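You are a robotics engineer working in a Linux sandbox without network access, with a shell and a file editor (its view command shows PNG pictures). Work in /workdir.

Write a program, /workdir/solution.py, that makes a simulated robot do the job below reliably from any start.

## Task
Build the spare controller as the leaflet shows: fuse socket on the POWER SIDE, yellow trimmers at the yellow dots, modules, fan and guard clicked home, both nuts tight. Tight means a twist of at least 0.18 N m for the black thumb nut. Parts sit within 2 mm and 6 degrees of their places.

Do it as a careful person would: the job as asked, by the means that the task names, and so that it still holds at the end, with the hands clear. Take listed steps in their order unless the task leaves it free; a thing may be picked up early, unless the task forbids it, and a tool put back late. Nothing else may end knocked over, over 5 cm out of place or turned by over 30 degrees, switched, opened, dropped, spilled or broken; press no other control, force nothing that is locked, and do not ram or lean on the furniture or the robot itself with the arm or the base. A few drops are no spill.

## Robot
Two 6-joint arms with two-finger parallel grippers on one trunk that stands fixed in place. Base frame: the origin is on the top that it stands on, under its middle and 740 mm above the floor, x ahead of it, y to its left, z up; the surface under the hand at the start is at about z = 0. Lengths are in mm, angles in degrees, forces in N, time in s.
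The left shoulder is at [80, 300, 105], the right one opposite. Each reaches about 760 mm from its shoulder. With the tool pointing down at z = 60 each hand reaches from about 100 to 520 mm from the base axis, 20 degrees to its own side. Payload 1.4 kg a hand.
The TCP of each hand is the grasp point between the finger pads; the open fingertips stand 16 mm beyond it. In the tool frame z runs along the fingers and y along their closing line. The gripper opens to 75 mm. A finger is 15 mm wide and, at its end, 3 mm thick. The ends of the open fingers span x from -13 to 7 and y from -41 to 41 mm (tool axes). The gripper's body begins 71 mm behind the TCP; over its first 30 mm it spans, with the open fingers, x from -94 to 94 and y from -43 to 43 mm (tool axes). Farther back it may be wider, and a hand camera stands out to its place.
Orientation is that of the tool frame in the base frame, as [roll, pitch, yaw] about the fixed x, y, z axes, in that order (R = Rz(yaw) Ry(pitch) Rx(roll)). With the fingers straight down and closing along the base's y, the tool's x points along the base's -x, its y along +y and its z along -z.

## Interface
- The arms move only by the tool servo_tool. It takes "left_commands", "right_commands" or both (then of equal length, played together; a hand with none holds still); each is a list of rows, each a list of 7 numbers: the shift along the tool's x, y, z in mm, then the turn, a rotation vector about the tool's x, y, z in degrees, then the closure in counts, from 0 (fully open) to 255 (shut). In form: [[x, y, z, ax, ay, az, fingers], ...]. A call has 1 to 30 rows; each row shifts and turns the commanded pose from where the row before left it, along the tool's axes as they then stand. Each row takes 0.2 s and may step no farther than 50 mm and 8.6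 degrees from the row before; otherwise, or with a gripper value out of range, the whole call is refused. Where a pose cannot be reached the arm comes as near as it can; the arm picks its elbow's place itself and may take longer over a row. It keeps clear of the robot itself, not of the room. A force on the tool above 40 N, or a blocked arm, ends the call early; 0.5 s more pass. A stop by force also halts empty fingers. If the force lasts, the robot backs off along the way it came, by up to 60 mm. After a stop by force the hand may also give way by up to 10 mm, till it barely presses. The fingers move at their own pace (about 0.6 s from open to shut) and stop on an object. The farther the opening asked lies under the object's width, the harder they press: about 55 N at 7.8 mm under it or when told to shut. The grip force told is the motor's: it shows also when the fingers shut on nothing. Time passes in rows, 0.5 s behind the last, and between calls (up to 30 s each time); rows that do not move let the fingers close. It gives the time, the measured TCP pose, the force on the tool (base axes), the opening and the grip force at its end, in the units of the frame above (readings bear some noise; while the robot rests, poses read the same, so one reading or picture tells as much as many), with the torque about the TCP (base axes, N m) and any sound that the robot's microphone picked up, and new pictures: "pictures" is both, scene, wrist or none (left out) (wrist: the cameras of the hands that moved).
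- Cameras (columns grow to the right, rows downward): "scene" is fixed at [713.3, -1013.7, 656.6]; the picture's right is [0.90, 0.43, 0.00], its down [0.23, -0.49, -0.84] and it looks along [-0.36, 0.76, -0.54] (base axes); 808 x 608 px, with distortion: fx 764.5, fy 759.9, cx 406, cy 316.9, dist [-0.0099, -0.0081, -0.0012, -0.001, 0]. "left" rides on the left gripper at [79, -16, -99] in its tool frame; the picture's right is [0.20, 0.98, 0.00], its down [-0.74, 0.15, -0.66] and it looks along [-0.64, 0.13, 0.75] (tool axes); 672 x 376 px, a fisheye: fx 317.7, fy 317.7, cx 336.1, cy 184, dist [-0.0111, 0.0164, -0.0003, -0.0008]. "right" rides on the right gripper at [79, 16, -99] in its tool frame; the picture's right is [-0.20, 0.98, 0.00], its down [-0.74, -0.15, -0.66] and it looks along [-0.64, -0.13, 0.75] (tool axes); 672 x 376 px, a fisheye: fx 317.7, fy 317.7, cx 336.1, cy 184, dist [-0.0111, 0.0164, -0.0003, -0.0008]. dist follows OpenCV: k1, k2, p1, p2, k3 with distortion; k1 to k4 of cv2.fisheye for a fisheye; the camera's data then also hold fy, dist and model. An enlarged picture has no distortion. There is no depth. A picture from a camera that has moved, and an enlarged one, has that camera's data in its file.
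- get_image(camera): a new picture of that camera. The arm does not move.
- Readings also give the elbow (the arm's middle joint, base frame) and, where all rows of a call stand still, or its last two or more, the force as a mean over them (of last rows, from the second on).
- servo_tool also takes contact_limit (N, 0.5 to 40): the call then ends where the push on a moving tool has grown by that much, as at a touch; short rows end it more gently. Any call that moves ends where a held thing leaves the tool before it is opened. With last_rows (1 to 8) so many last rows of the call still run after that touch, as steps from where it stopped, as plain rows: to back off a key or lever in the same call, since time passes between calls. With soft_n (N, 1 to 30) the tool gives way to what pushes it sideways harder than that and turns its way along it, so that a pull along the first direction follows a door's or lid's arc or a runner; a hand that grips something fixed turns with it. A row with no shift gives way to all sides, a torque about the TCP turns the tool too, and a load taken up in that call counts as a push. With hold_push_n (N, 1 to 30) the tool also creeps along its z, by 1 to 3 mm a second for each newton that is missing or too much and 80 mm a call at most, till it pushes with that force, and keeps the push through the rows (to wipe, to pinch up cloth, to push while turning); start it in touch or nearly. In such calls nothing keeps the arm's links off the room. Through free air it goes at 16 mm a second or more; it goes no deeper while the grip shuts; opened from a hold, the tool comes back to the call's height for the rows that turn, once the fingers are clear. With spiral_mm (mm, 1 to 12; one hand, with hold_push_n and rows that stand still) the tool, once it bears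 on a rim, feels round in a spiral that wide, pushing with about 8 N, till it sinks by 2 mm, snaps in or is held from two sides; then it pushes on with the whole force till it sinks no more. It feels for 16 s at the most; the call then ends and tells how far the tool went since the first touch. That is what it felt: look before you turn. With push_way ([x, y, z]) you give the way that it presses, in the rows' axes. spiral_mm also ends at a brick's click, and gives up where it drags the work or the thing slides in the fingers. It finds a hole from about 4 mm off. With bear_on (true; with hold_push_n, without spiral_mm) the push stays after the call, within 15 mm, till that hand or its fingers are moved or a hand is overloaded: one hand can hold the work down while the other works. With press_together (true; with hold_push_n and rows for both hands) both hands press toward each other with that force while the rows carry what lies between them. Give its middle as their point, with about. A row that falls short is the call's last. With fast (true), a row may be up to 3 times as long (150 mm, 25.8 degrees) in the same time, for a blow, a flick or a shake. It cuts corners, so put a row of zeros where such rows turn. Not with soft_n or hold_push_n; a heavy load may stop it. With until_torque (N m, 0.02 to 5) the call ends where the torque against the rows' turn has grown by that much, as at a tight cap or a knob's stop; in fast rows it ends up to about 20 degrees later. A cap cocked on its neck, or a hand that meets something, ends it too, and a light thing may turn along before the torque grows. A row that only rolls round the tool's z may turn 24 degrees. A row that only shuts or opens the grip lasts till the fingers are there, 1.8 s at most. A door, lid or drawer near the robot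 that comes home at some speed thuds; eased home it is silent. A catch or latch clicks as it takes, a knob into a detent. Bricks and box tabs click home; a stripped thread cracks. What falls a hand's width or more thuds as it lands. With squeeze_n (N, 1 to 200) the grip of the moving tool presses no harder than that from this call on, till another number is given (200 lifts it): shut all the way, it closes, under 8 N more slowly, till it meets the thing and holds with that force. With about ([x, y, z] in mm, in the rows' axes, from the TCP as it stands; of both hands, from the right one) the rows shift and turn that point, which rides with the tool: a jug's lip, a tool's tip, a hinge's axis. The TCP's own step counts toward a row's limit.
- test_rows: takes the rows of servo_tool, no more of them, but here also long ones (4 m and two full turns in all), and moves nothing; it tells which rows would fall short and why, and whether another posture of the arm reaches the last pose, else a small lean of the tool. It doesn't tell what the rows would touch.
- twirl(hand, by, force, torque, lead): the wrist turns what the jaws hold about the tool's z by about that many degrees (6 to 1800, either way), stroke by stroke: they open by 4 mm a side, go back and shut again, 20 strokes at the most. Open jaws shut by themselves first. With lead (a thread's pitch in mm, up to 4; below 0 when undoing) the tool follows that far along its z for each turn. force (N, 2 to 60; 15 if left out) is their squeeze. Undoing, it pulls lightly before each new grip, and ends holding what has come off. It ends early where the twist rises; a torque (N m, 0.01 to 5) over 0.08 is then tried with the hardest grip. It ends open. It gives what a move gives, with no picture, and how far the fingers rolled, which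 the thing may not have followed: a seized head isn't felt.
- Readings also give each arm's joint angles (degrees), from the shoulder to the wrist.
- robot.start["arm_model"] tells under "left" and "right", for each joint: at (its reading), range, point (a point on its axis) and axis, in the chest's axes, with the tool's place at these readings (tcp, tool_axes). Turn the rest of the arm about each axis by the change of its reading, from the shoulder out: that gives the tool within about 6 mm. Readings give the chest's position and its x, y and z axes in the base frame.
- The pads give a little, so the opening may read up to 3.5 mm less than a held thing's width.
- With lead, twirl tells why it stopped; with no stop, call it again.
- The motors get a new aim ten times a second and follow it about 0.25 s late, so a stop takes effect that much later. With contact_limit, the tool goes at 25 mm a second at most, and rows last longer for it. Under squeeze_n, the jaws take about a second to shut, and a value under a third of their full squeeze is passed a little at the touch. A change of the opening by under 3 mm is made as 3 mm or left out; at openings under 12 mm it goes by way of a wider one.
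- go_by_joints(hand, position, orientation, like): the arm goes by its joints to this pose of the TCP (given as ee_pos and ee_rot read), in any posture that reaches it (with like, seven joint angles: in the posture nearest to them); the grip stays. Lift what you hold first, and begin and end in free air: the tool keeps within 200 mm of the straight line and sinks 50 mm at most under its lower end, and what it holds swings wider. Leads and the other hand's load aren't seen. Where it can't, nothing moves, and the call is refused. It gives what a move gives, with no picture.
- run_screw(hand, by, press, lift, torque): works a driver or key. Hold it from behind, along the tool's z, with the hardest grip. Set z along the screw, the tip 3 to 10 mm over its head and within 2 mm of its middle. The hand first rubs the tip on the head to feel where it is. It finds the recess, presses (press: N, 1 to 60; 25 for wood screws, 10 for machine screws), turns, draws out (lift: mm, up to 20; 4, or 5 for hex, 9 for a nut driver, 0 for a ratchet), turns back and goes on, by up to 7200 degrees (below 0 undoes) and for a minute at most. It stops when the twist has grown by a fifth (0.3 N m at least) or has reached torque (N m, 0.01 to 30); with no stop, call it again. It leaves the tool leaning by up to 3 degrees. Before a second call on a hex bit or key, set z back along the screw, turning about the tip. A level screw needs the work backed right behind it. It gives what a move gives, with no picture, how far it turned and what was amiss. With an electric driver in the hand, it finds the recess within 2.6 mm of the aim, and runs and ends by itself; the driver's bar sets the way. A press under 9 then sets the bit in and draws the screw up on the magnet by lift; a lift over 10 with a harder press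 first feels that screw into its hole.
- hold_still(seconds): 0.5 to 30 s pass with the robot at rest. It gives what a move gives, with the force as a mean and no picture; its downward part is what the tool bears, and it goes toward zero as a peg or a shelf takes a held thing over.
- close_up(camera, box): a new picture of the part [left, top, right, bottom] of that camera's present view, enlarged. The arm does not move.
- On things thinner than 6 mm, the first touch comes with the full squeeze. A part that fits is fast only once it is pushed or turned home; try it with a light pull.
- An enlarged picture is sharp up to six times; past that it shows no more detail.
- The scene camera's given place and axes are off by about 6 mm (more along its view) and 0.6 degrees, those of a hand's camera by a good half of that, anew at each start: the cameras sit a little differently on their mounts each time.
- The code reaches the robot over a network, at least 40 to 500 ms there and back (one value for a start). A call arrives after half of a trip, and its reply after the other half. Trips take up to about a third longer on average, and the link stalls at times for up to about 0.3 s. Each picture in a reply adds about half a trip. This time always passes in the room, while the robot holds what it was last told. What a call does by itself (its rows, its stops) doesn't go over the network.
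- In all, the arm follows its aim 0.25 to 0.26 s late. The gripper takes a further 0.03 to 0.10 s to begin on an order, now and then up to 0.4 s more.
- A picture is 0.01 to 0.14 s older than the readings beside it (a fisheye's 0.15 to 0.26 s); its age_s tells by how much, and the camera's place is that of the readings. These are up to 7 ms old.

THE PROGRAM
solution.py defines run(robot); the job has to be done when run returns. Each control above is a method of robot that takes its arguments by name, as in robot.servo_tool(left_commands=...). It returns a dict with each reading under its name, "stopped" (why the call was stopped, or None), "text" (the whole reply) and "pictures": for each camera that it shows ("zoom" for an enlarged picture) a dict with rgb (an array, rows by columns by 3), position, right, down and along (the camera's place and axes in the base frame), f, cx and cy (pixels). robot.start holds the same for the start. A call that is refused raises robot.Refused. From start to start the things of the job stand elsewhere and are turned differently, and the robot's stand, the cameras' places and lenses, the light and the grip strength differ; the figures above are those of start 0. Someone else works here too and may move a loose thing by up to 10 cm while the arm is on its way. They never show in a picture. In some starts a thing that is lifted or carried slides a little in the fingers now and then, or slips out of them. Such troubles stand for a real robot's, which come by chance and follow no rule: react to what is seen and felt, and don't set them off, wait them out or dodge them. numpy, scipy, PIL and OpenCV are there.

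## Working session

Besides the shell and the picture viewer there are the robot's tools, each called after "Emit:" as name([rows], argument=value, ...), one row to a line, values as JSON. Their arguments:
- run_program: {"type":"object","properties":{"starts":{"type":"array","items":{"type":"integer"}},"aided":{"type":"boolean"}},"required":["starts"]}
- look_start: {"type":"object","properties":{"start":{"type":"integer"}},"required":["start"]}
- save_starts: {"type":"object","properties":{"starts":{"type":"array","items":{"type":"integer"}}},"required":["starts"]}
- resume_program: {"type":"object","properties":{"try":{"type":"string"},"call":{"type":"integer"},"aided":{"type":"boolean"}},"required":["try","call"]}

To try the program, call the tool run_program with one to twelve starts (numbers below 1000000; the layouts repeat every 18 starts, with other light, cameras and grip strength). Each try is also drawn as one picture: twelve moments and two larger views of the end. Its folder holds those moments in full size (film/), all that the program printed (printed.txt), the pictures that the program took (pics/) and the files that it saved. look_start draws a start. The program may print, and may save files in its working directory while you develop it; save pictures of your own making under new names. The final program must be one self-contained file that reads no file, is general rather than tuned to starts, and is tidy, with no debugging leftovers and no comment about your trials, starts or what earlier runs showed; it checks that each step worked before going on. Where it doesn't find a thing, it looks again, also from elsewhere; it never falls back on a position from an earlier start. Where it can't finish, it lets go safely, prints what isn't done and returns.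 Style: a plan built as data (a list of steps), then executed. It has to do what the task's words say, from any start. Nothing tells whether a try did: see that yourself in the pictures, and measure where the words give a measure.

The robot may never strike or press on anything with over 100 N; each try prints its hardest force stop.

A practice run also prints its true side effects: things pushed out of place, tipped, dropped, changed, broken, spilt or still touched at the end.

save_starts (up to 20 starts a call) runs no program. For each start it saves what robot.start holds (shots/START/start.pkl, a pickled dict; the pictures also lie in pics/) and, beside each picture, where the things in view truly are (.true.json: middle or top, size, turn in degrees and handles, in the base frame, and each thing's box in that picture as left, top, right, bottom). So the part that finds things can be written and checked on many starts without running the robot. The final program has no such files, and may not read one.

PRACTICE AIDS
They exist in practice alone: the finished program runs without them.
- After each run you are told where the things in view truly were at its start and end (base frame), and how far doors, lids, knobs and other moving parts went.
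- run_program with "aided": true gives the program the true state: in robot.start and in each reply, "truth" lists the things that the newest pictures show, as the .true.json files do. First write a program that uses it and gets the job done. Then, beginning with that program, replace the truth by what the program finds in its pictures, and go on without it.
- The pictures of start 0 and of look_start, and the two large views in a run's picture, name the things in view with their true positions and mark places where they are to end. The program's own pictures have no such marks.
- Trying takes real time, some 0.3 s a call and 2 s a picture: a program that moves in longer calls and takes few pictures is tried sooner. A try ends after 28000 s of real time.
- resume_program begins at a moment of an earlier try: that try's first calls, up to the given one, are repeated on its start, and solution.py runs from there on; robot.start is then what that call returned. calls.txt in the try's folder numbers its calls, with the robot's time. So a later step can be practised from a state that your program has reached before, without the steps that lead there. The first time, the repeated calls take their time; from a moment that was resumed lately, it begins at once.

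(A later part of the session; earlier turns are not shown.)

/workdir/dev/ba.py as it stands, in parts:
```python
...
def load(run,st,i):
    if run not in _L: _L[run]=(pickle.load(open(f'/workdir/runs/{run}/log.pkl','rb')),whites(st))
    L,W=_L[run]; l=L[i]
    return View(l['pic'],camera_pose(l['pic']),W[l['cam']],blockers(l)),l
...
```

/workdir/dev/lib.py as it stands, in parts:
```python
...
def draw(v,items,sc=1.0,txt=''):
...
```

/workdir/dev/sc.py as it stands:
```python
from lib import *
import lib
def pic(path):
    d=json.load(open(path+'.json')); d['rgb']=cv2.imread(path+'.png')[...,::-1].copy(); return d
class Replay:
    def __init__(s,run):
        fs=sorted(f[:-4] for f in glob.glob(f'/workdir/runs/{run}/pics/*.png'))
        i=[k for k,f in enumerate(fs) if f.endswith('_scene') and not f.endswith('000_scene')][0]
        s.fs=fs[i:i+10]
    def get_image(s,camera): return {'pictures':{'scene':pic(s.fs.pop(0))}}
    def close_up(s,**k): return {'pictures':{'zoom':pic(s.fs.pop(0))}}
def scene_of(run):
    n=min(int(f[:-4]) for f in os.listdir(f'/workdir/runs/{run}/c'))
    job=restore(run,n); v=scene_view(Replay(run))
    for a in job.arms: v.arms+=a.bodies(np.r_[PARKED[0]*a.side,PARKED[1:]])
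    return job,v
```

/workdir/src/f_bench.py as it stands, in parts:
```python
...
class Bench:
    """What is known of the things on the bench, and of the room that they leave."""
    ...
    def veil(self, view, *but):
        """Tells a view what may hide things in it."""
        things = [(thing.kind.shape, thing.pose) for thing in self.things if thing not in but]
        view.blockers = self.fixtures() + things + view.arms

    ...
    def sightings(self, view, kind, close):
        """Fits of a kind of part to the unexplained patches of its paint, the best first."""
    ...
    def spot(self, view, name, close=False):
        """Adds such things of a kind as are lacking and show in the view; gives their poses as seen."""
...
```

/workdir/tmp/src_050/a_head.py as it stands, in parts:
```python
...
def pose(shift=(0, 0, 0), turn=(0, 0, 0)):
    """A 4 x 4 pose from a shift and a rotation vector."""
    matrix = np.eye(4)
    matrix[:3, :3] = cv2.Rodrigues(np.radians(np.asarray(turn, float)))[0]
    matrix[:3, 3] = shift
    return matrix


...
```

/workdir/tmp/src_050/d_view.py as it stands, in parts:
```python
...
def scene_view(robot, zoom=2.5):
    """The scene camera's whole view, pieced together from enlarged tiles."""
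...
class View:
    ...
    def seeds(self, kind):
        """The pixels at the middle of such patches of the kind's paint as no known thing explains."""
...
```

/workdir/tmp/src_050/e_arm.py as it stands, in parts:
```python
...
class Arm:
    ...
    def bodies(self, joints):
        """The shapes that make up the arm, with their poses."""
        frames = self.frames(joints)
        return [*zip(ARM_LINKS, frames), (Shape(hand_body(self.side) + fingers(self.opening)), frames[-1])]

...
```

Emit:
run_program(starts=[130,131,132,133,134,135,136,137,138,139])

```text
start 130: the program ran to its end; ended at 2424 s after 1109 calls; force stops 0; side effects: none; picture: runs/051_start130/film.png
truly, at the start (base frame, mm): circuit board middle [188.0, 641.0, 17.0], turned -11.0 degrees; blue hood middle [478.0, 805.0, 23.0], turned -124.0 degrees; motor driver middle [468.0, 49.0, 8.0], turned 97.0 degrees; motor driver middle [395.0, 161.0, 8.0], turned 31.0 degrees; motor driver middle [459.0, 431.0, 8.0], turned 134.0 degrees; motor driver middle [451.0, 149.0, 8.0], turned -44.0 degrees; motor driver middle [266.0, 443.0, 14.0], turned -23.0 degrees; red fuse middle [177.0, 248.0, 4.0], turned 36.0 degrees; terminal block middle [406.0, 415.0, 7.0], turned 132.0 degrees; black fan middle [381.0, 252.0, 10.0], turned 121.0 degrees; white fan guard middle [489.0, 165.0, 5.0], turned -79.0 degrees; black thumb nut middle [342.0, 636.0, 8.0], turned 79.0 degrees; black thumb nut middle [448.0, 310.0, 8.0], turned -173.0 degrees; routed sign board middle [295.0, -400.0, 9.0], turned -90.0 degrees; o-shaped letter middle [430.0, -135.0, 9.0], turned -70.0 degrees; e-shaped letter middle [345.0, -135.0, 9.0], turned -115.0 degrees
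truly, at the end (base frame, mm): circuit board middle [295.0, 450.0, 20.0], turned -89.0 degrees; blue hood middle [294.0, 449.0, 38.0], turned -90.0 degrees; motor driver middle [323.0, 398.0, 24.0], turned -89.0 degrees; motor driver middle [322.0, 450.0, 24.0], turned -89.0 degrees; motor driver middle [322.0, 476.0, 24.0], turned -89.0 degrees; motor driver middle [322.0, 424.0, 24.0], turned -89.0 degrees; motor driver middle [321.0, 502.0, 24.0], turned -89.0 degrees; terminal block middle [260.0, 449.0, 23.0], turned 91.0 degrees; black fan middle [294.0, 449.0, 61.0], turned -180.0 degrees; white fan guard middle [294.0, 449.0, 69.0], turned 0.0 degrees; black thumb nut middle [295.0, 518.0, 58.0], turned 131.0 degrees; black thumb nut middle [295.0, 382.0, 59.0], turned -111.0 degrees
driver 1: the hand met something
nut 2: the left arm was stopped: stopped in row 6 (left hand): the held thing left the tool; the commanded pose is now the measured one
The controller is built.

start 131: the program ran to its end; ended at 2473 s after 1134 calls; force stops 0; side effects: none; picture: runs/051_start131/film.png
truly, at the start (base frame, mm): circuit board middle [264.0, 391.0, 16.0], turned 106.0 degrees; blue hood middle [475.0, 376.0, 23.0], turned 6.0 degrees; motor driver middle [126.0, -244.0, 8.0], turned -168.0 degrees; motor driver middle [192.0, 124.0, 8.0], turned -67.0 degrees; motor driver middle [574.0, -273.0, 8.0], turned -57.0 degrees; motor driver middle [145.0, -20.0, 8.0], turned -90.0 degrees; motor driver middle [570.0, -200.0, 8.0], turned -74.0 degrees; red fuse middle [204.0, -108.0, 4.0], turned 108.0 degrees; terminal block middle [309.0, -318.0, 7.0], turned -177.0 degrees; radio module middle [153.0, -183.0, 8.0], turned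 -106.0 degrees; black fan middle [453.0, -76.0, 10.0], turned -30.0 degrees; white fan guard middle [402.0, -179.0, 5.0], turned 89.0 degrees; black thumb nut middle [395.0, 165.0, 8.0], turned 166.0 degrees; black thumb nut middle [392.0, 74.0, 8.0], turned -78.0 degrees; t-shaped letter middle [345.0, -455.0, 9.0], turned 175.0 degrees; l-shaped letter middle [260.0, -455.0, 9.0], turned 80.0 degrees
truly, at the end (base frame, mm): circuit board middle [295.0, 50.0, 20.0], turned -90.0 degrees; blue hood middle [294.0, 50.0, 38.0], turned -90.0 degrees; black fan middle [294.0, 50.0, 61.0], turned 0.0 degrees; white fan guard middle [294.0, 50.0, 69.0], turned 180.0 degrees; black thumb nut middle [295.0, 118.0, 58.0], turned 97.0 degrees; black thumb nut middle [295.0, -18.0, 58.0], turned 1.0 degrees; orange cable clip middle [65.0, 695.0, 13.0], turned -90.0 degrees
board: the right arm was stopped: stopped in row 6 (right hand): the held thing left the tool; the commanded pose is now the measured one
The controller is built.

start 132: the program ran to its end; ended at 2192 s after 1081 calls; force stops 0; side effects: none; picture: runs/051_start132/film.png
truly, at the start (base frame, mm): circuit board middle [159.0, 655.0, 10.0], turned -82.0 degrees; blue hood middle [414.0, 862.0, 23.0], turned 74.0 degrees; motor driver middle [419.0, 338.0, 8.0], turned 144.0 degrees; motor driver middle [378.0, 264.0, 8.0], turned -99.0 degrees; motor driver middle [383.0, 555.0, 8.0], turned -51.0 degrees; motor driver middle [280.0, 500.0, 12.0], turned 84.0 degrees; motor driver middle [373.0, 139.0, 8.0], turned -50.0 degrees; red fuse middle [104.0, 430.0, 4.0], turned 59.0 degrees; terminal block middle [465.0, 621.0, 7.0], turned -151.0 degrees; radio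 module middle [205.0, 180.0, 8.0], turned 169.0 degrees; black fan middle [376.0, 419.0, 10.0], turned -69.0 degrees; white fan guard middle [478.0, 200.0, 5.0], turned 88.0 degrees; black thumb nut middle [389.0, 613.0, 8.0], turned 41.0 degrees; black thumb nut middle [474.0, 510.0, 8.0], turned 98.0 degrees; routed sign board middle [295.0, -300.0, 9.0], turned -90.0 degrees; leaflet middle [599.0, -300.0, 133.0], turned -90.0 degrees
truly, at the end (base frame, mm): circuit board middle [295.0, 551.0, 20.0], turned -90.0 degrees; blue hood middle [295.0, 549.0, 38.0], turned 90.0 degrees; motor driver middle [322.0, 551.0, 24.0], turned -90.0 degrees; motor driver middle [321.0, 525.0, 24.0], turned -90.0 degrees; motor driver middle [322.0, 603.0, 24.0], turned -91.0 degrees; motor driver middle [322.0, 577.0, 24.0], turned -90.0 degrees; motor driver middle [321.0, 499.0, 24.0], turned -90.0 degrees; red fuse middle [262.0, 597.0, 23.0], turned 90.0 degrees; terminal block middle [260.0, 551.0, 23.0], turned 90.0 degrees; black fan middle [295.0, 549.0, 61.0], turned -90.0 degrees; white fan guard middle [295.0, 549.0, 69.0], turned -90.0 degrees; black thumb nut middle [295.0, 482.0, 58.0], turned -139.0 degrees; black thumb nut middle [295.0, 618.0, 58.0], turned -84.0 degrees
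fuse: the fuse does not click home
hood: the hood is not where it was
The controller is built.

start 133: the program ran to its end; ended at 2175 s after 1018 calls; force stops 0; side effects: none; picture: runs/051_start133/film.png
truly, at the start (base frame, mm): circuit board middle [232.0, -125.0, 17.0], turned 49.0 degrees; blue hood middle [255.0, 108.0, 23.0], turned -36.0 degrees; motor driver middle [416.0, -381.0, 8.0], turned -131.0 degrees; motor driver middle [357.0, -47.0, 8.0], turned 162.0 degrees; motor driver middle [586.0, -513.0, 8.0], turned 84.0 degrees; motor driver middle [301.0, -241.0, 8.0], turned 32.0 degrees; motor driver middle [437.0, -274.0, 8.0], turned 153.0 degrees; red fuse middle [321.0, -370.0, 4.0], turned -21.0 degrees; terminal block middle [529.0, -529.0, 7.0], turned -142.0 degrees; radio module middle [632.0, -188.0, 8.0], turned -122.0 degrees; black fan middle [717.0, -217.0, 10.0], turned -34.0 degrees; white fan guard middle [719.0, -406.0, 5.0], turned -142.0 degrees; black thumb nut middle [427.0, 28.0, 8.0], turned 82.0 degrees; black thumb nut middle [548.0, -252.0, 8.0], turned 169.0 degrees; leaflet middle [611.0, 45.0, 133.0], turned -45.0 degrees; l-shaped letter middle [718.0, -562.0, 9.0], turned 125.0 degrees
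truly, at the end (base frame, mm): circuit board middle [385.0, -181.0, 20.0], turned -45.0 degrees; blue hood middle [385.0, -181.0, 38.0], turned 135.0 degrees; motor driver middle [367.0, -125.0, 24.0], turned -45.0 degrees; radio module middle [395.0, -236.0, 23.0], turned -45.0 degrees; black fan middle [385.0, -181.0, 61.0], turned -45.0 degrees; white fan guard middle [385.0, -181.0, 69.0], turned -135.0 degrees; black thumb nut middle [337.0, -132.0, 58.0], turned 114.0 degrees; black thumb nut middle [433.0, -228.0, 58.0], turned -57.0 degrees
The controller is built.

start 134: the program ran to its end; ended at 2251 s after 1088 calls; force stops 0; side effects: none; picture: runs/051_start134/film.png
truly, at the start (base frame, mm): circuit board middle [176.0, -143.0, 10.0], turned 172.0 degrees; blue hood middle [323.0, 38.0, 23.0], turned -42.0 degrees; motor driver middle [665.0, -216.0, 8.0], turned -120.0 degrees; motor driver middle [502.0, -249.0, 8.0], turned 70.0 degrees; motor driver middle [495.0, -444.0, 8.0], turned -164.0 degrees; motor driver middle [386.0, -138.0, 12.0], turned -54.0 degrees; motor driver middle [448.0, -104.0, 8.0], turned 122.0 degrees; red fuse middle [382.0, -368.0, 4.0], turned 6.0 degrees; terminal block middle [715.0, -301.0, 7.0], turned -134.0 degrees; radio module middle [742.0, -390.0, 8.0], turned 60.0 degrees; black fan middle [580.0, -218.0, 10.0], turned 136.0 degrees; white fan guard middle [739.0, -186.0, 5.0], turned -134.0 degrees; black thumb nut middle [407.0, -52.0, 8.0], turned 1.0 degrees; black thumb nut middle [495.0, -73.0, 8.0], turned 8.0 degrees; leaflet middle [577.0, 59.0, 133.0], turned -46.0 degrees; l-shaped letter middle [718.0, -562.0, 9.0], turned 125.0 degrees
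truly, at the end (base frame, mm): circuit board middle [385.0, -179.0, 20.0], turned -45.0 degrees; blue hood middle [384.0, -180.0, 38.0], turned -45.0 degrees; motor driver middle [423.0, -179.0, 24.0], turned -45.0 degrees; motor driver middle [386.0, -142.0, 24.0], turned -45.0 degrees; motor driver middle [404.0, -160.0, 24.0], turned -45.0 degrees; motor driver middle [367.0, -124.0, 24.0], turned -45.0 degrees; terminal block middle [360.0, -204.0, 23.0], turned 135.0 degrees; radio module middle [395.0, -235.0, 22.0], turned -44.0 degrees; black fan middle [384.0, -180.0, 61.0], turned -45.0 degrees; white fan guard middle [384.0, -180.0, 69.0], turned -135.0 degrees; black thumb nut middle [337.0, -132.0, 58.0], turned 175.0 degrees; black thumb nut middle [433.0, -228.0, 58.0], turned 141.0 degrees; stepper motor middle [-123.0, 228.0, 36.0], turned 55.0 degrees
hood: the hood is not to be made out over the base
The controller is built.

start 135: the program ran to its end; ended at 2584 s after 1122 calls; force stops 0; side effects: none; picture: runs/051_start135/film.png
truly, at the start (base frame, mm): circuit board middle [159.0, -36.0, 18.0], turned 39.0 degrees; blue hood middle [330.0, 50.0, 23.0], turned -34.0 degrees; motor driver middle [432.0, -187.0, 12.0], turned -52.0 degrees; motor driver middle [380.0, -466.0, 8.0], turned -111.0 degrees; motor driver middle [512.0, -147.0, 8.0], turned 26.0 degrees; motor driver middle [713.0, -262.0, 8.0], turned 55.0 degrees; motor driver middle [275.0, -187.0, 8.0], turned 172.0 degrees; red fuse middle [338.0, -276.0, 4.0], turned 113.0 degrees; terminal block middle [639.0, -260.0, 7.0], turned 146.0 degrees; radio module middle [570.0, -276.0, 8.0], turned -124.0 degrees; black fan middle [592.0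, -168.0, 10.0], turned 176.0 degrees; white fan guard middle [660.0, -321.0, 5.0], turned -57.0 degrees; black thumb nut middle [447.0, -113.0, 8.0], turned -134.0 degrees; black thumb nut middle [524.0, -69.0, 8.0], turned 89.0 degrees; leaflet middle [611.0, 45.0, 133.0], turned -45.0 degrees; l-shaped letter middle [718.0, -562.0, 9.0], turned 125.0 degrees
truly, at the end (base frame, mm): circuit board middle [385.0, -180.0, 20.0], turned -46.0 degrees; blue hood middle [384.0, -180.0, 38.0], turned -45.0 degrees; motor driver middle [386.0, -142.0, 24.0], turned -46.0 degrees; motor driver middle [441.0, -198.0, 24.0], turned -46.0 degrees; motor driver middle [404.0, -161.0, 24.0], turned -46.0 degrees; terminal block middle [360.0, -204.0, 23.0], turned -45.0 degrees; radio module middle [394.0, -235.0, 23.0], turned 135.0 degrees; black fan middle [384.0, -180.0, 61.0], turned 44.0 degrees; white fan guard middle [384.0, -180.0, 69.0], turned 45.0 degrees; black thumb nut middle [433.0, -228.0, 58.0], turned 17.0 degrees; black thumb nut middle [337.0, -132.0, 58.0], turned -92.0 degrees
driver 2: the fingers missed the driver
driver 2: the right arm was stopped: stopped in row 6 (right hand): the held thing left the tool; the commanded pose is now the measured one
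driver 2: the right arm was stopped: stopped in row 6 (right hand): the held thing left the tool; the commanded pose is now the measured one
driver 3: the driver has slipped
driver 5: the fingers missed the driver
fan: the right arm was stopped: stopped in row 11 (right hand): the held thing left the tool; the commanded pose is now the measured one
The controller is built.

start 136: the program ran to its end; ended at 2048 s after 942 calls; force stops 0; side effects: none; picture: runs/051_start136/film.png
truly, at the start (base frame, mm): circuit board middle [306.0, 707.0, 15.0], turned 91.0 degrees; blue hood middle [472.0, 662.0, 23.0], turned -127.0 degrees; motor driver middle [218.0, 181.0, 8.0], turned -75.0 degrees; motor driver middle [559.0, 39.0, 8.0], turned 113.0 degrees; motor driver middle [277.0, 300.0, 12.0], turned 39.0 degrees; motor driver middle [401.0, 134.0, 8.0], turned 149.0 degrees; motor driver middle [195.0, 7.0, 8.0], turned 140.0 degrees; red fuse middle [230.0, 242.0, 4.0], turned -11.0 degrees; terminal block middle [406.0, 281.0, 7.0], turned 169.0 degrees; black fan middle [436.0, 207.0, 10.0], turned 172.0 degrees; white fan guard middle [393.0, 34.0, 5.0], turned 98.0 degrees; black thumb nut middle [416.0, 496.0, 8.0], turned -156.0 degrees; black thumb nut middle [464.0, 320.0, 8.0], turned 21.0 degrees; o-shaped letter middle [430.0, -235.0, 9.0], turned -70.0 degrees; e-shaped letter middle [345.0, -235.0, 9.0], turned -115.0 degrees; t-shaped letter middle [345.0, -155.0, 9.0], turned 175.0 degrees
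truly, at the end (base frame, mm): circuit board middle [294.0, 351.0, 20.0], turned -90.0 degrees; blue hood middle [294.0, 350.0, 38.0], turned -90.0 degrees; motor driver middle [321.0, 325.0, 24.0], turned -90.0 degrees; motor driver middle [321.0, 403.0, 24.0], turned -90.0 degrees; motor driver middle [321.0, 351.0, 24.0], turned -90.0 degrees; red fuse middle [261.0, 396.0, 23.0], turned -90.0 degrees; terminal block middle [259.0, 350.0, 23.0], turned 91.0 degrees; black fan middle [294.0, 350.0, 61.0], turned -180.0 degrees; white fan guard middle [294.0, 350.0, 69.0], turned -180.0 degrees; black thumb nut middle [295.0, 418.0, 58.0], turned 37.0 degrees; black thumb nut middle [295.0, 282.0, 58.0], turned 107.0 degrees
board: the driver is not where it was
The controller is built.

start 137: the program ran to its end; ended at 364 s after 424 calls; force stops 0; side effects: none; picture: runs/051_start137/film.png
truly, at the start (base frame, mm): circuit board middle [138.0, 111.0, 10.0], turned 88.0 degrees; blue hood middle [385.0, 349.0, 23.0], turned -83.0 degrees; motor driver middle [463.0, -218.0, 8.0], turned -82.0 degrees; motor driver middle [149.0, -6.0, 8.0], turned -174.0 degrees; motor driver middle [460.0, -285.0, 8.0], turned 175.0 degrees; motor driver middle [103.0, -56.0, 8.0], turned -154.0 degrees; red fuse middle [361.0, -64.0, 4.0], turned 137.0 degrees; terminal block middle [475.0, -39.0, 7.0], turned -132.0 degrees; radio module middle [155.0, -110.0, 8.0], turned 161.0 degrees; black fan middle [436.0, -109.0, 10.0], turned 170.0 degrees; white fan guard middle [382.0, -337.0, 5.0], turned 111.0 degrees; black thumb nut middle [418.0, 102.0, 8.0], turned -90.0 degrees; black thumb nut middle [451.0, 23.0, 8.0], turned 155.0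 degrees; t-shaped letter middle [345.0, -455.0, 9.0], turned 175.0 degrees; l-shaped letter middle [260.0, -455.0, 9.0], turned 80.0 degrees; o-shaped letter middle [430.0, -535.0, 9.0], turned -70.0 degrees
truly, at the end (base frame, mm): circuit board middle [138.0, 111.0, 10.0], turned 88.0 degrees; blue hood middle [385.0, 349.0, 23.0], turned -83.0 degrees; motor driver middle [463.0, -218.0, 8.0], turned -82.0 degrees; motor driver middle [149.0, -6.0, 8.0], turned -174.0 degrees; motor driver middle [460.0, -285.0, 8.0], turned 175.0 degrees; motor driver middle [103.0, -56.0, 8.0], turned -154.0 degrees; red fuse middle [361.0, -64.0, 4.0], turned 137.0 degrees; terminal block middle [475.0, -39.0, 7.0], turned -132.0 degrees; radio module middle [155.0, -110.0, 8.0], turned 161.0 degrees; black fan middle [436.0, -109.0, 10.0], turned 170.0 degrees; white fan guard middle [382.0, -337.0, 5.0], turned 111.0 degrees; black thumb nut middle [418.0, 102.0, 8.0], turned -90.0 degrees; black thumb nut middle [451.0, 23.0, 8.0], turned 155.0 degrees; orange cable clip middle [65.0, 695.0, 13.0], turned -90.0 degrees
getting bearings: the base is not to be seen
getting bearings: the base is not to be seen
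getting bearings: the base is not to be seen
getting bearings: the base is not to be seen
getting bearings: the base is not to be seen
getting bearings: the base is not to be seen
getting bearings: the base is not to be seen
getting bearings: the base is not to be seen
getting bearings: the base is not to be seen
getting bearings: the base is not to be seen
Not done: board, driver 1, driver 2, driver 3, driver 4, driver 5, radio, terminal block, fuse, hood, fan, guard, nut 1, nut 2

start 138: the program ran to its end; ended at 2484 s after 986 calls; force stops 0; side effects: none; picture: runs/051_start138/film.png
truly, at the start (base frame, mm): circuit board middle [252.0, 606.0, 18.0], turned 7.0 degrees; blue hood middle [499.0, 682.0, 23.0], turned -29.0 degrees; motor driver middle [302.0, 310.0, 12.0], turned 105.0 degrees; motor driver middle [96.0, 64.0, 8.0], turned -122.0 degrees; motor driver middle [353.0, 446.0, 8.0], turned 108.0 degrees; motor driver middle [173.0, 418.0, 8.0], turned -108.0 degrees; red fuse middle [194.0, 82.0, 4.0], turned -74.0 degrees; terminal block middle [254.0, -35.0, 7.0], turned 125.0 degrees; radio module middle [143.0, 148.0, 8.0], turned -89.0 degrees; black fan middle [449.0, 199.0, 10.0], turned -21.0 degrees; white fan guard middle [431.0, 65.0, 5.0], turned -15.0 degrees; black thumb nut middle [452.0, 499.0, 8.0], turned -2.0 degrees; black thumb nut middle [409.0, 302.0, 8.0], turned 114.0 degrees; o-shaped letter middle [430.0, -235.0, 9.0], turned -70.0 degrees; e-shaped letter middle [345.0, -235.0, 9.0], turned -115.0 degrees; t-shaped letter middle [345.0, -155.0, 9.0], turned 175.0 degrees
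truly, at the end (base frame, mm): circuit board middle [295.0, 350.0, 20.0], turned -90.0 degrees; blue hood middle [295.0, 350.0, 38.0], turned -90.0 degrees; motor driver middle [322.0, 376.0, 24.0], turned -90.0 degrees; motor driver middle [322.0, 402.0, 24.0], turned -90.0 degrees; black fan middle [295.0, 350.0, 61.0], turned -180.0 degrees; white fan guard middle [295.0, 350.0, 69.0], turned -180.0 degrees; black thumb nut middle [295.0, 282.0, 58.0], turned 138.0 degrees; black thumb nut middle [295.0, 418.0, 58.0], turned -28.0 degrees
The controller is built.

start 139: the program ran to its end; ended at 2289 s after 1095 calls; force stops 0; side effects: none; picture: runs/051_start139/film.png
truly, at the start (base frame, mm): circuit board middle [163.0, -128.0, 10.0], turned -23.0 degrees; blue hood middle [286.0, 74.0, 23.0], turned 123.0 degrees; motor driver middle [262.0, -328.0, 8.0], turned 152.0 degrees; motor driver middle [462.0, -86.0, 8.0], turned -32.0 degrees; motor driver middle [408.0, -359.0, 8.0], turned -81.0 degrees; motor driver middle [397.0, -99.0, 8.0], turned 125.0 degrees; motor driver middle [290.0, -276.0, 8.0], turned 135.0 degrees; red fuse middle [488.0, -328.0, 19.0], turned -45.0 degrees; terminal block middle [493.0, -426.0, 7.0], turned 164.0 degrees; radio module middle [724.0, -370.0, 8.0], turned -13.0 degrees; black fan middle [590.0, -177.0, 10.0], turned -115.0 degrees; white fan guard middle [650.0, -296.0, 5.0], turned -22.0 degrees; black thumb nut middle [425.0, 36.0, 8.0], turned 66.0 degrees; black thumb nut middle [498.0, -166.0, 8.0], turned -4.0 degrees; leaflet middle [581.0, 73.0, 133.0], turned -45.0 degrees; stepper motor middle [-123.0, 228.0, 36.0], turned 55.0 degrees
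truly, at the end (base frame, mm): blue hood middle [385.0, -180.0, 38.0], turned 135.0 degrees; motor driver middle [387.0, -143.0, 24.0], turned -45.0 degrees; motor driver middle [424.0, -180.0, 24.0], turned -45.0 degrees; motor driver middle [369.0, -124.0, 24.0], turned -45.0 degrees; radio module middle [396.0, -235.0, 23.0], turned -45.0 degrees; black fan middle [385.0, -180.0, 61.0], turned -135.0 degrees; white fan guard middle [385.0, -180.0, 69.0], turned -45.0 degrees; black thumb nut middle [337.0, -132.0, 58.0], turned 179.0 degrees; black thumb nut middle [433.0, -228.0, 58.0], turned 137.0 degrees; leaflet middle [-192.0, 558.0, 133.0], turned -45.0 degrees; blue motor plate middle [-211.0, 298.0, 6.0], turned -49.0 degrees; roller base middle [-375.0, 375.0, 51.0], turned -45.0 degrees; stepper motor middle [-123.0, 228.0, 36.0], turned 55.0 degrees
driver 4: the driver is not where it was
The controller is built.
```

```bash
cd /workdir; head -20 runs/051_start137/log.txt | cut -c1-200; cat > tmp/t42.py <<'E'
import sys; sys.path.insert(0,'/workdir/dev')
from sc import *
run='051_start137'
class R: pass
r=R(); r.start=pickle.load(open('/workdir/shots/11/start.pkl','rb')); arms=[Arm(r,h) for h in('left','right')]
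b=Bench(arms); v=scene_view(Replay(run))
for a in arms: v.arms+=a.bodies(np.r_[PARKED[0]*a.side,PARKED[1:]])
print('grey',v.grey)
for n in('hood','base'):
    b.veil(v); print(n,[s.round() for s in v.seeds(KINDS[n])])
    fs=b.sightings(v,KINDS[n],False)
    for f in fs: print('  ',f.edges,f.paints,f.shown,f.pose[:3,3])
    b.spot(v,n)
im=draw(v,[(BASE,f.pose,(0,255,255)) for f in fs]+[(t.kind.shape,t.pose,(0,0,255)) for t in b.things],.6)
cv2.imwrite('/workdir/tmp/a.png',im)
E
python tmp/t42.py
```

```text
14 spot hood 0.73x0.80/0.76 [402.1 327.5  22.8  -4.5]
42 TROUBLE getting bearings  the base is not to be seen @ persist>get_bearings
56 spot hood 0.75x0.77/0.77 [402.3 327.7  22.8  -4.6]
84 TROUBLE getting bearings  the base is not to be seen @ persist>get_bearings
98 spot hood 0.74x0.81/0.77 [402.9 328.8  22.8  -5. ]
126 TROUBLE getting bearings  the base is not to be seen @ persist>get_bearings
140 spot hood 0.74x0.79/0.78 [402.  327.4  22.8  -4.5]
168 TROUBLE getting bearings  the base is not to be seen @ persist>get_bearings
182 spot hood 0.73x0.80/0.76 [402.  327.4  22.8  -4.5]
210 TROUBLE getting bearings  the base is not to be seen @ persist>get_bearings
224 spot hood 0.74x0.85/0.79 [402.5 328.   22.8  -4.7]
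252 TROUBLE getting bearings  the base is not to be seen @ persist>get_bearings
266 spot hood 0.76x0.82/0.80 [402.5 328.   22.8  -4.7]
294 TROUBLE getting bearings  the base is not to be seen @ persist>get_bearings
308 spot hood 0.74x0.84/0.79 [402.6 328.2  22.8  -4.8]
336 TROUBLE getting bearings  the base is not to be seen @ persist>get_bearings
350 spot hood 0.74x0.81/0.77 [402.4 328.   22.8  -4.7]
378 TROUBLE getting bearings  the base is not to be seen @ persist>get_bearings
392 spot hood 0.75x0.82/0.78 [402.7 328.4  22.8  -4.9]
420 TROUBLE getting bearings  the base is not to be seen @ persist>get_bearings
grey [ 4.72  0.01 -0.01]
hood [array([887., 847.]), array([1411.,  901.]), array([1318.,  773.]), array([1513.,  816.]), array([1230.,  847.]), array([1280.,  625.]), array([1424.,  811.]), array([950., 972.]), array([1341.,  660.])]
   0.7292224826955964 0.7992399371239851 0.7808041504539559 [402.3  327.52  -3.95]
   0.7234352449646373 0.7992705578148718 0.7792207792207793 [402.79 328.27  -4.22]
   0.3589351294224942 0.5395324046273285 1.0 [829.36 292.26  -0.24]
   0.3614192896422104 0.4697394441091516 1.0 [600.53 -46.66   0.53]
   0.3251788990220384 0.47916188674286064 1.0 [601.91 -45.34   0.61]
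   0.30574833179399163 0.4723197377860555 1.0 [603.59 -13.73   0.21]
   0.2646834541156908 0.49326016657628724 1.0 [878.31 326.88  -0.54]
   0.0 0.0 0.0 [1311.1   809.86    0.  ]
   0.0 0.0 0.0 [1217.3   617.87    0.  ]
base [array([1411.,  901.]), array([1318.,  773.]), array([1513.,  816.]), array([1230.,  847.]), array([1280.,  625.]), array([1424.,  811.]), array([950., 972.]), array([1341.,  660.])]
   0.288133702265231 0.6328717558094711 1.0 [626.89 -13.08  -1.41]
   0.43539275178501996 0.9738117465678626 0.17009345794392525 [413.93 352.04   0.51]
   0.24281930885966768 0.6109127972465456 1.0 [625.88 -19.84  -0.23]
   0.2652702326168408 0.48109742511022496 1.0 [587.06 -48.08   0.69]
   0.0 0.0 0.0 [839.   289.93   0.  ]
   0.0 0.0 0.0 [614.43 172.99   0.  ]
   0.0 0.0 0.0 [1311.1   809.86    0.  ]
   0.0 0.0 0.0 [1217.3   617.87    0.  ]
```

View /workdir/tmp/a.png

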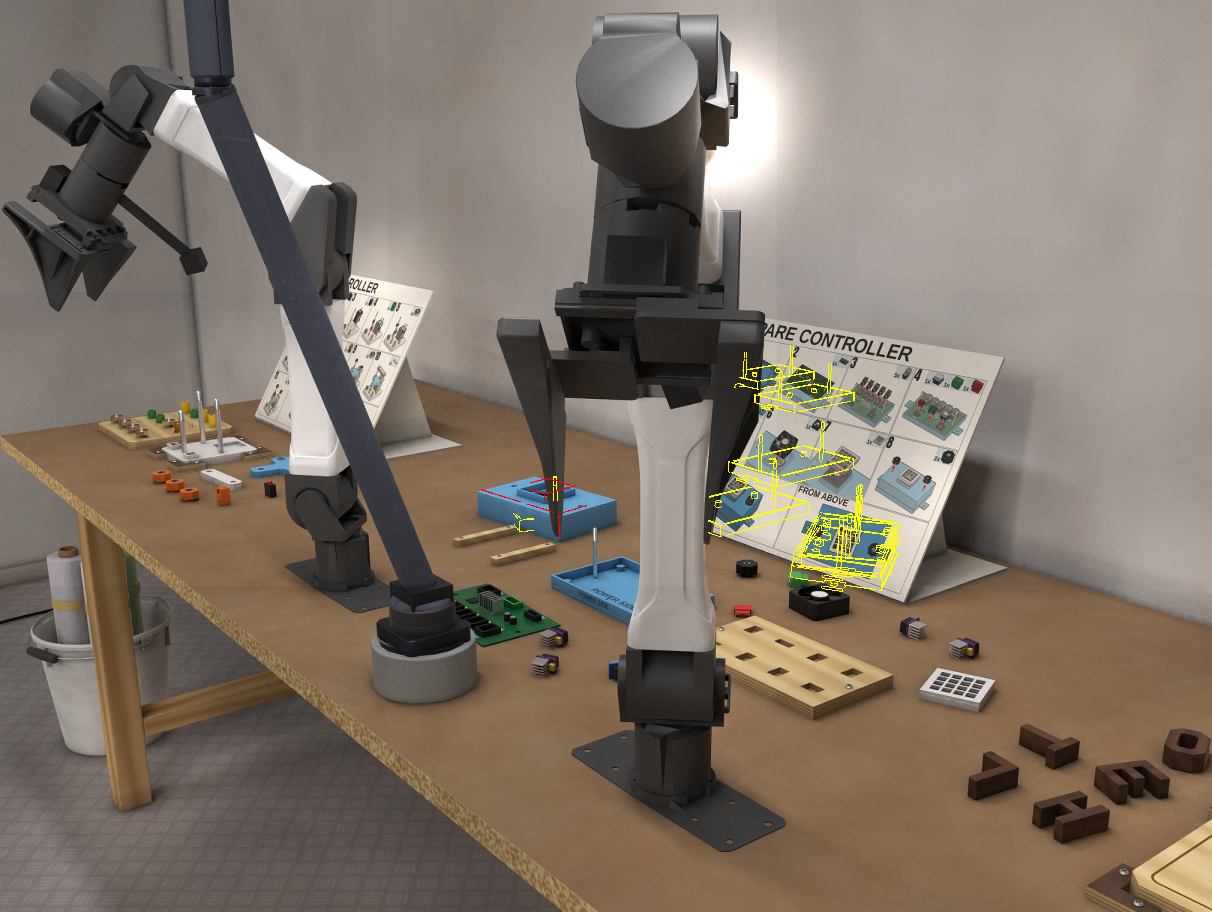

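```bash
cd /workdir; ls runs/051_start137/pics | grep scene.png | head -5; cd runs/051_start137/pics; f=$(ls | grep scene.png | head -4); python /workdir/tmp/mm.py /workdir/tmp/a.png 2 x0.8 $f; cat 000_scene.json; cd /workdir; cat src/i_move.py; grep -n "PARKED\|FOLDED" src/*.py
```

```text
000_scene.png
007_scene.png
023_scene.png
038_scene.png
053_scene.png
{"position": [-531.5, -1000.0, 519.1], "right": [0.7867, -0.6173, 0.0], "down": [-0.1684, -0.2146, -0.9621], "along": [0.5939, 0.7569, -0.2728], "f": 831.0, "cx": 406.0, "cy": 316.9, "fy": 826.0, "dist": [-0.0099, -0.0081, -0.0012, -0.001, 0], "model": "radial", "age_s": 0.074}

# ---------------------------------------------------------------- moving about

HOVER = 40


class Mover:
    """Takes the arms from place to place, one at a time."""

    def __init__(self, robot):
        self.robot, self.random = Link(robot), np.random.default_rng(0)
        self.arms = [Arm(self.robot, name) for name in ("left", "right")]
        self.bench = Bench(self.arms)

    def other(self, arm):
        return self.arms[arm is self.arms[0]]

    def go(self, arm, path, **options):
        self.other(arm).command = None
        if not arm.follow(path, **options):
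            raise Trouble(f"the {arm.name} arm was stopped: {arm.reply['stopped'] or 'out of reach'}")

    def swing(self, arm, joints):
        """Goes to high joints by way of the folded posture, which clears everything on the bench."""
        turn = np.eye(6)[0]
        start = arm.rise(arm.joints, np.clip(260 - arm.tool[2, 3], 1, 170))[::-7][::-1]
        self.go(arm, [*start, FOLDED + start[-1] * turn, FOLDED + joints * turn, joints])

    def park(self, arm, joints=None):
        joints = arm.parked if joints is None else joints
        if abs(arm.joints - joints).max() > 8:
            self.swing(arm, joints)

    def headway(self, room, start, end):
        """The least height by which the hand and its load clear things between these joints."""
        arm = room.arm
        way = np.linspace(start, end, 2 + int(abs(end - start).max() / 2))
        if arm.leeway(way).min() < min(0, arm.leeway(way[[0, -1]]).min()):
            return 0.0
        tools = arm.tool_at(way)
        opening = max(arm.opening, FULL_OPENING * (1 - arm.closure / 255))
        least = room.clearance(tools, *hand_skin(arm.side, round(opening))).min()
        return min(least, room.clearance(tools @ arm.hold, *crate(arm.held.kind, 0)).min()) if arm.held else least

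    def low_way(self, arm, ups, downs):
        """The lowest clear path that goes up from one place, over, and down to another; or None."""
        heights = np.maximum(self.bench.heights(arm), 10)
        for margin, levels in ((12, (0, 2, 4, 7, 11)), (5, (0, 2, 4, 7, 11)), (12, (4, 7, 11, 16, 22, 30))):
            room = Room(arm, cv2.dilate(heights, np.ones((2 * margin + 1,) * 2)))
            for up, down in sorted(itertools.product(levels, repeat=2), key=sum):
                if self.headway(room, ups[up], downs[down]) > 14:
                    return ups[1:up + 1][::-3][::-1] + downs[down:0:-3] + downs[:1]
        return None

    def travel(self, arm, joints):
        """Goes to these joints over everything, and as low as that allows."""
        if not np.isfinite(joints).all():
            raise Trouble(f"the {arm.name} arm is too short")
        self.park(self.other(arm))
        if arm.tool[2, 3] > 250 and abs(arm.joints[0] - joints[0]) > 60:
            self.swing(arm, FOLDED + joints * np.eye(6)[0])
        downs = arm.rise(joints, 240)
        path = self.low_way(arm, arm.rise(arm.joints, 240), downs)
        if path is None:
            self.swing(arm, downs[-1])
        self.go(arm, path or downs[::-3])
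        DEV("lag", data=arm.command - arm.read_joints)
        arm.relax()

    def vantage(self, arm, point, distance, slant=0, liking=None):
        """Joints from which the hand's camera looks down on a point, if it can at this slant; or None."""
        tools = any_attitudes(self.random, 3000, 70)
        rays = tools[:, :3, :3] @ carry(placed(arm.mount, (0, 0, 0)), (0, -0.22, 0.975))
        distances = distance * (1 + 1.5 * self.random.uniform(size=len(tools)) ** 3)
        tools[:, :3, 3] = point - rays * distances[:, None] - tools[:, :3, :3] @ arm.mount[:3, 3]
        joints = arm.solve(tools)
        costs = (4 + slant / 5) * abs(np.cos(np.radians(slant)) + rays[:, 2]) + 2 * distances / distance
        costs += norm(joints - arm.joints, axis=1) / 150 if liking is None else liking(joints)
        costs += np.maximum(-12 - joints[:, 1], 0) / 6      # the room behind the elbow is not charted
        able = np.flatnonzero((arm.leeway(joints) > 6) & (rays[:, 2] < -0.55))
        room = Room(arm, cv2.dilate(self.bench.heights(arm), np.ones((15, 15))))
        for i in able[np.argsort(costs[able])]:
            eye = point - rays[i] * distances[i]
            sight = np.linspace(eye, point - 40 * rays[i], 60)
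            if self.headway(room, joints[i], joints[i]) > 20 and (on_map(room.heights, sight) < sight[:, 2] + 45).all():
                return joints[i]
        return None
src/e_arm.py:15:FOLDED, PARKED = np.array([0, -20, 60, 85, 0, 0.0]), np.array([135, 0, 55, 85, 0, 0.0])
src/e_arm.py:94:        self.parked = PARKED * (self.side, 1, 1, 1, 1, 1)
src/i_move.py:28:        self.go(arm, [*start, FOLDED + start[-1] * turn, FOLDED + joints * turn, joints])
src/i_move.py:62:            self.swing(arm, FOLDED + joints * np.eye(6)[0])
src/j_look.py:35:    def overview(self, turn=PARKED[0]):
src/j_look.py:38:            self.park(arm, np.r_[turn * arm.side, (PARKED if turn > 120 else FOLDED)[1:]])
src/j_look.py:51:        for turn in (PARKED[0], 100, 60):
```

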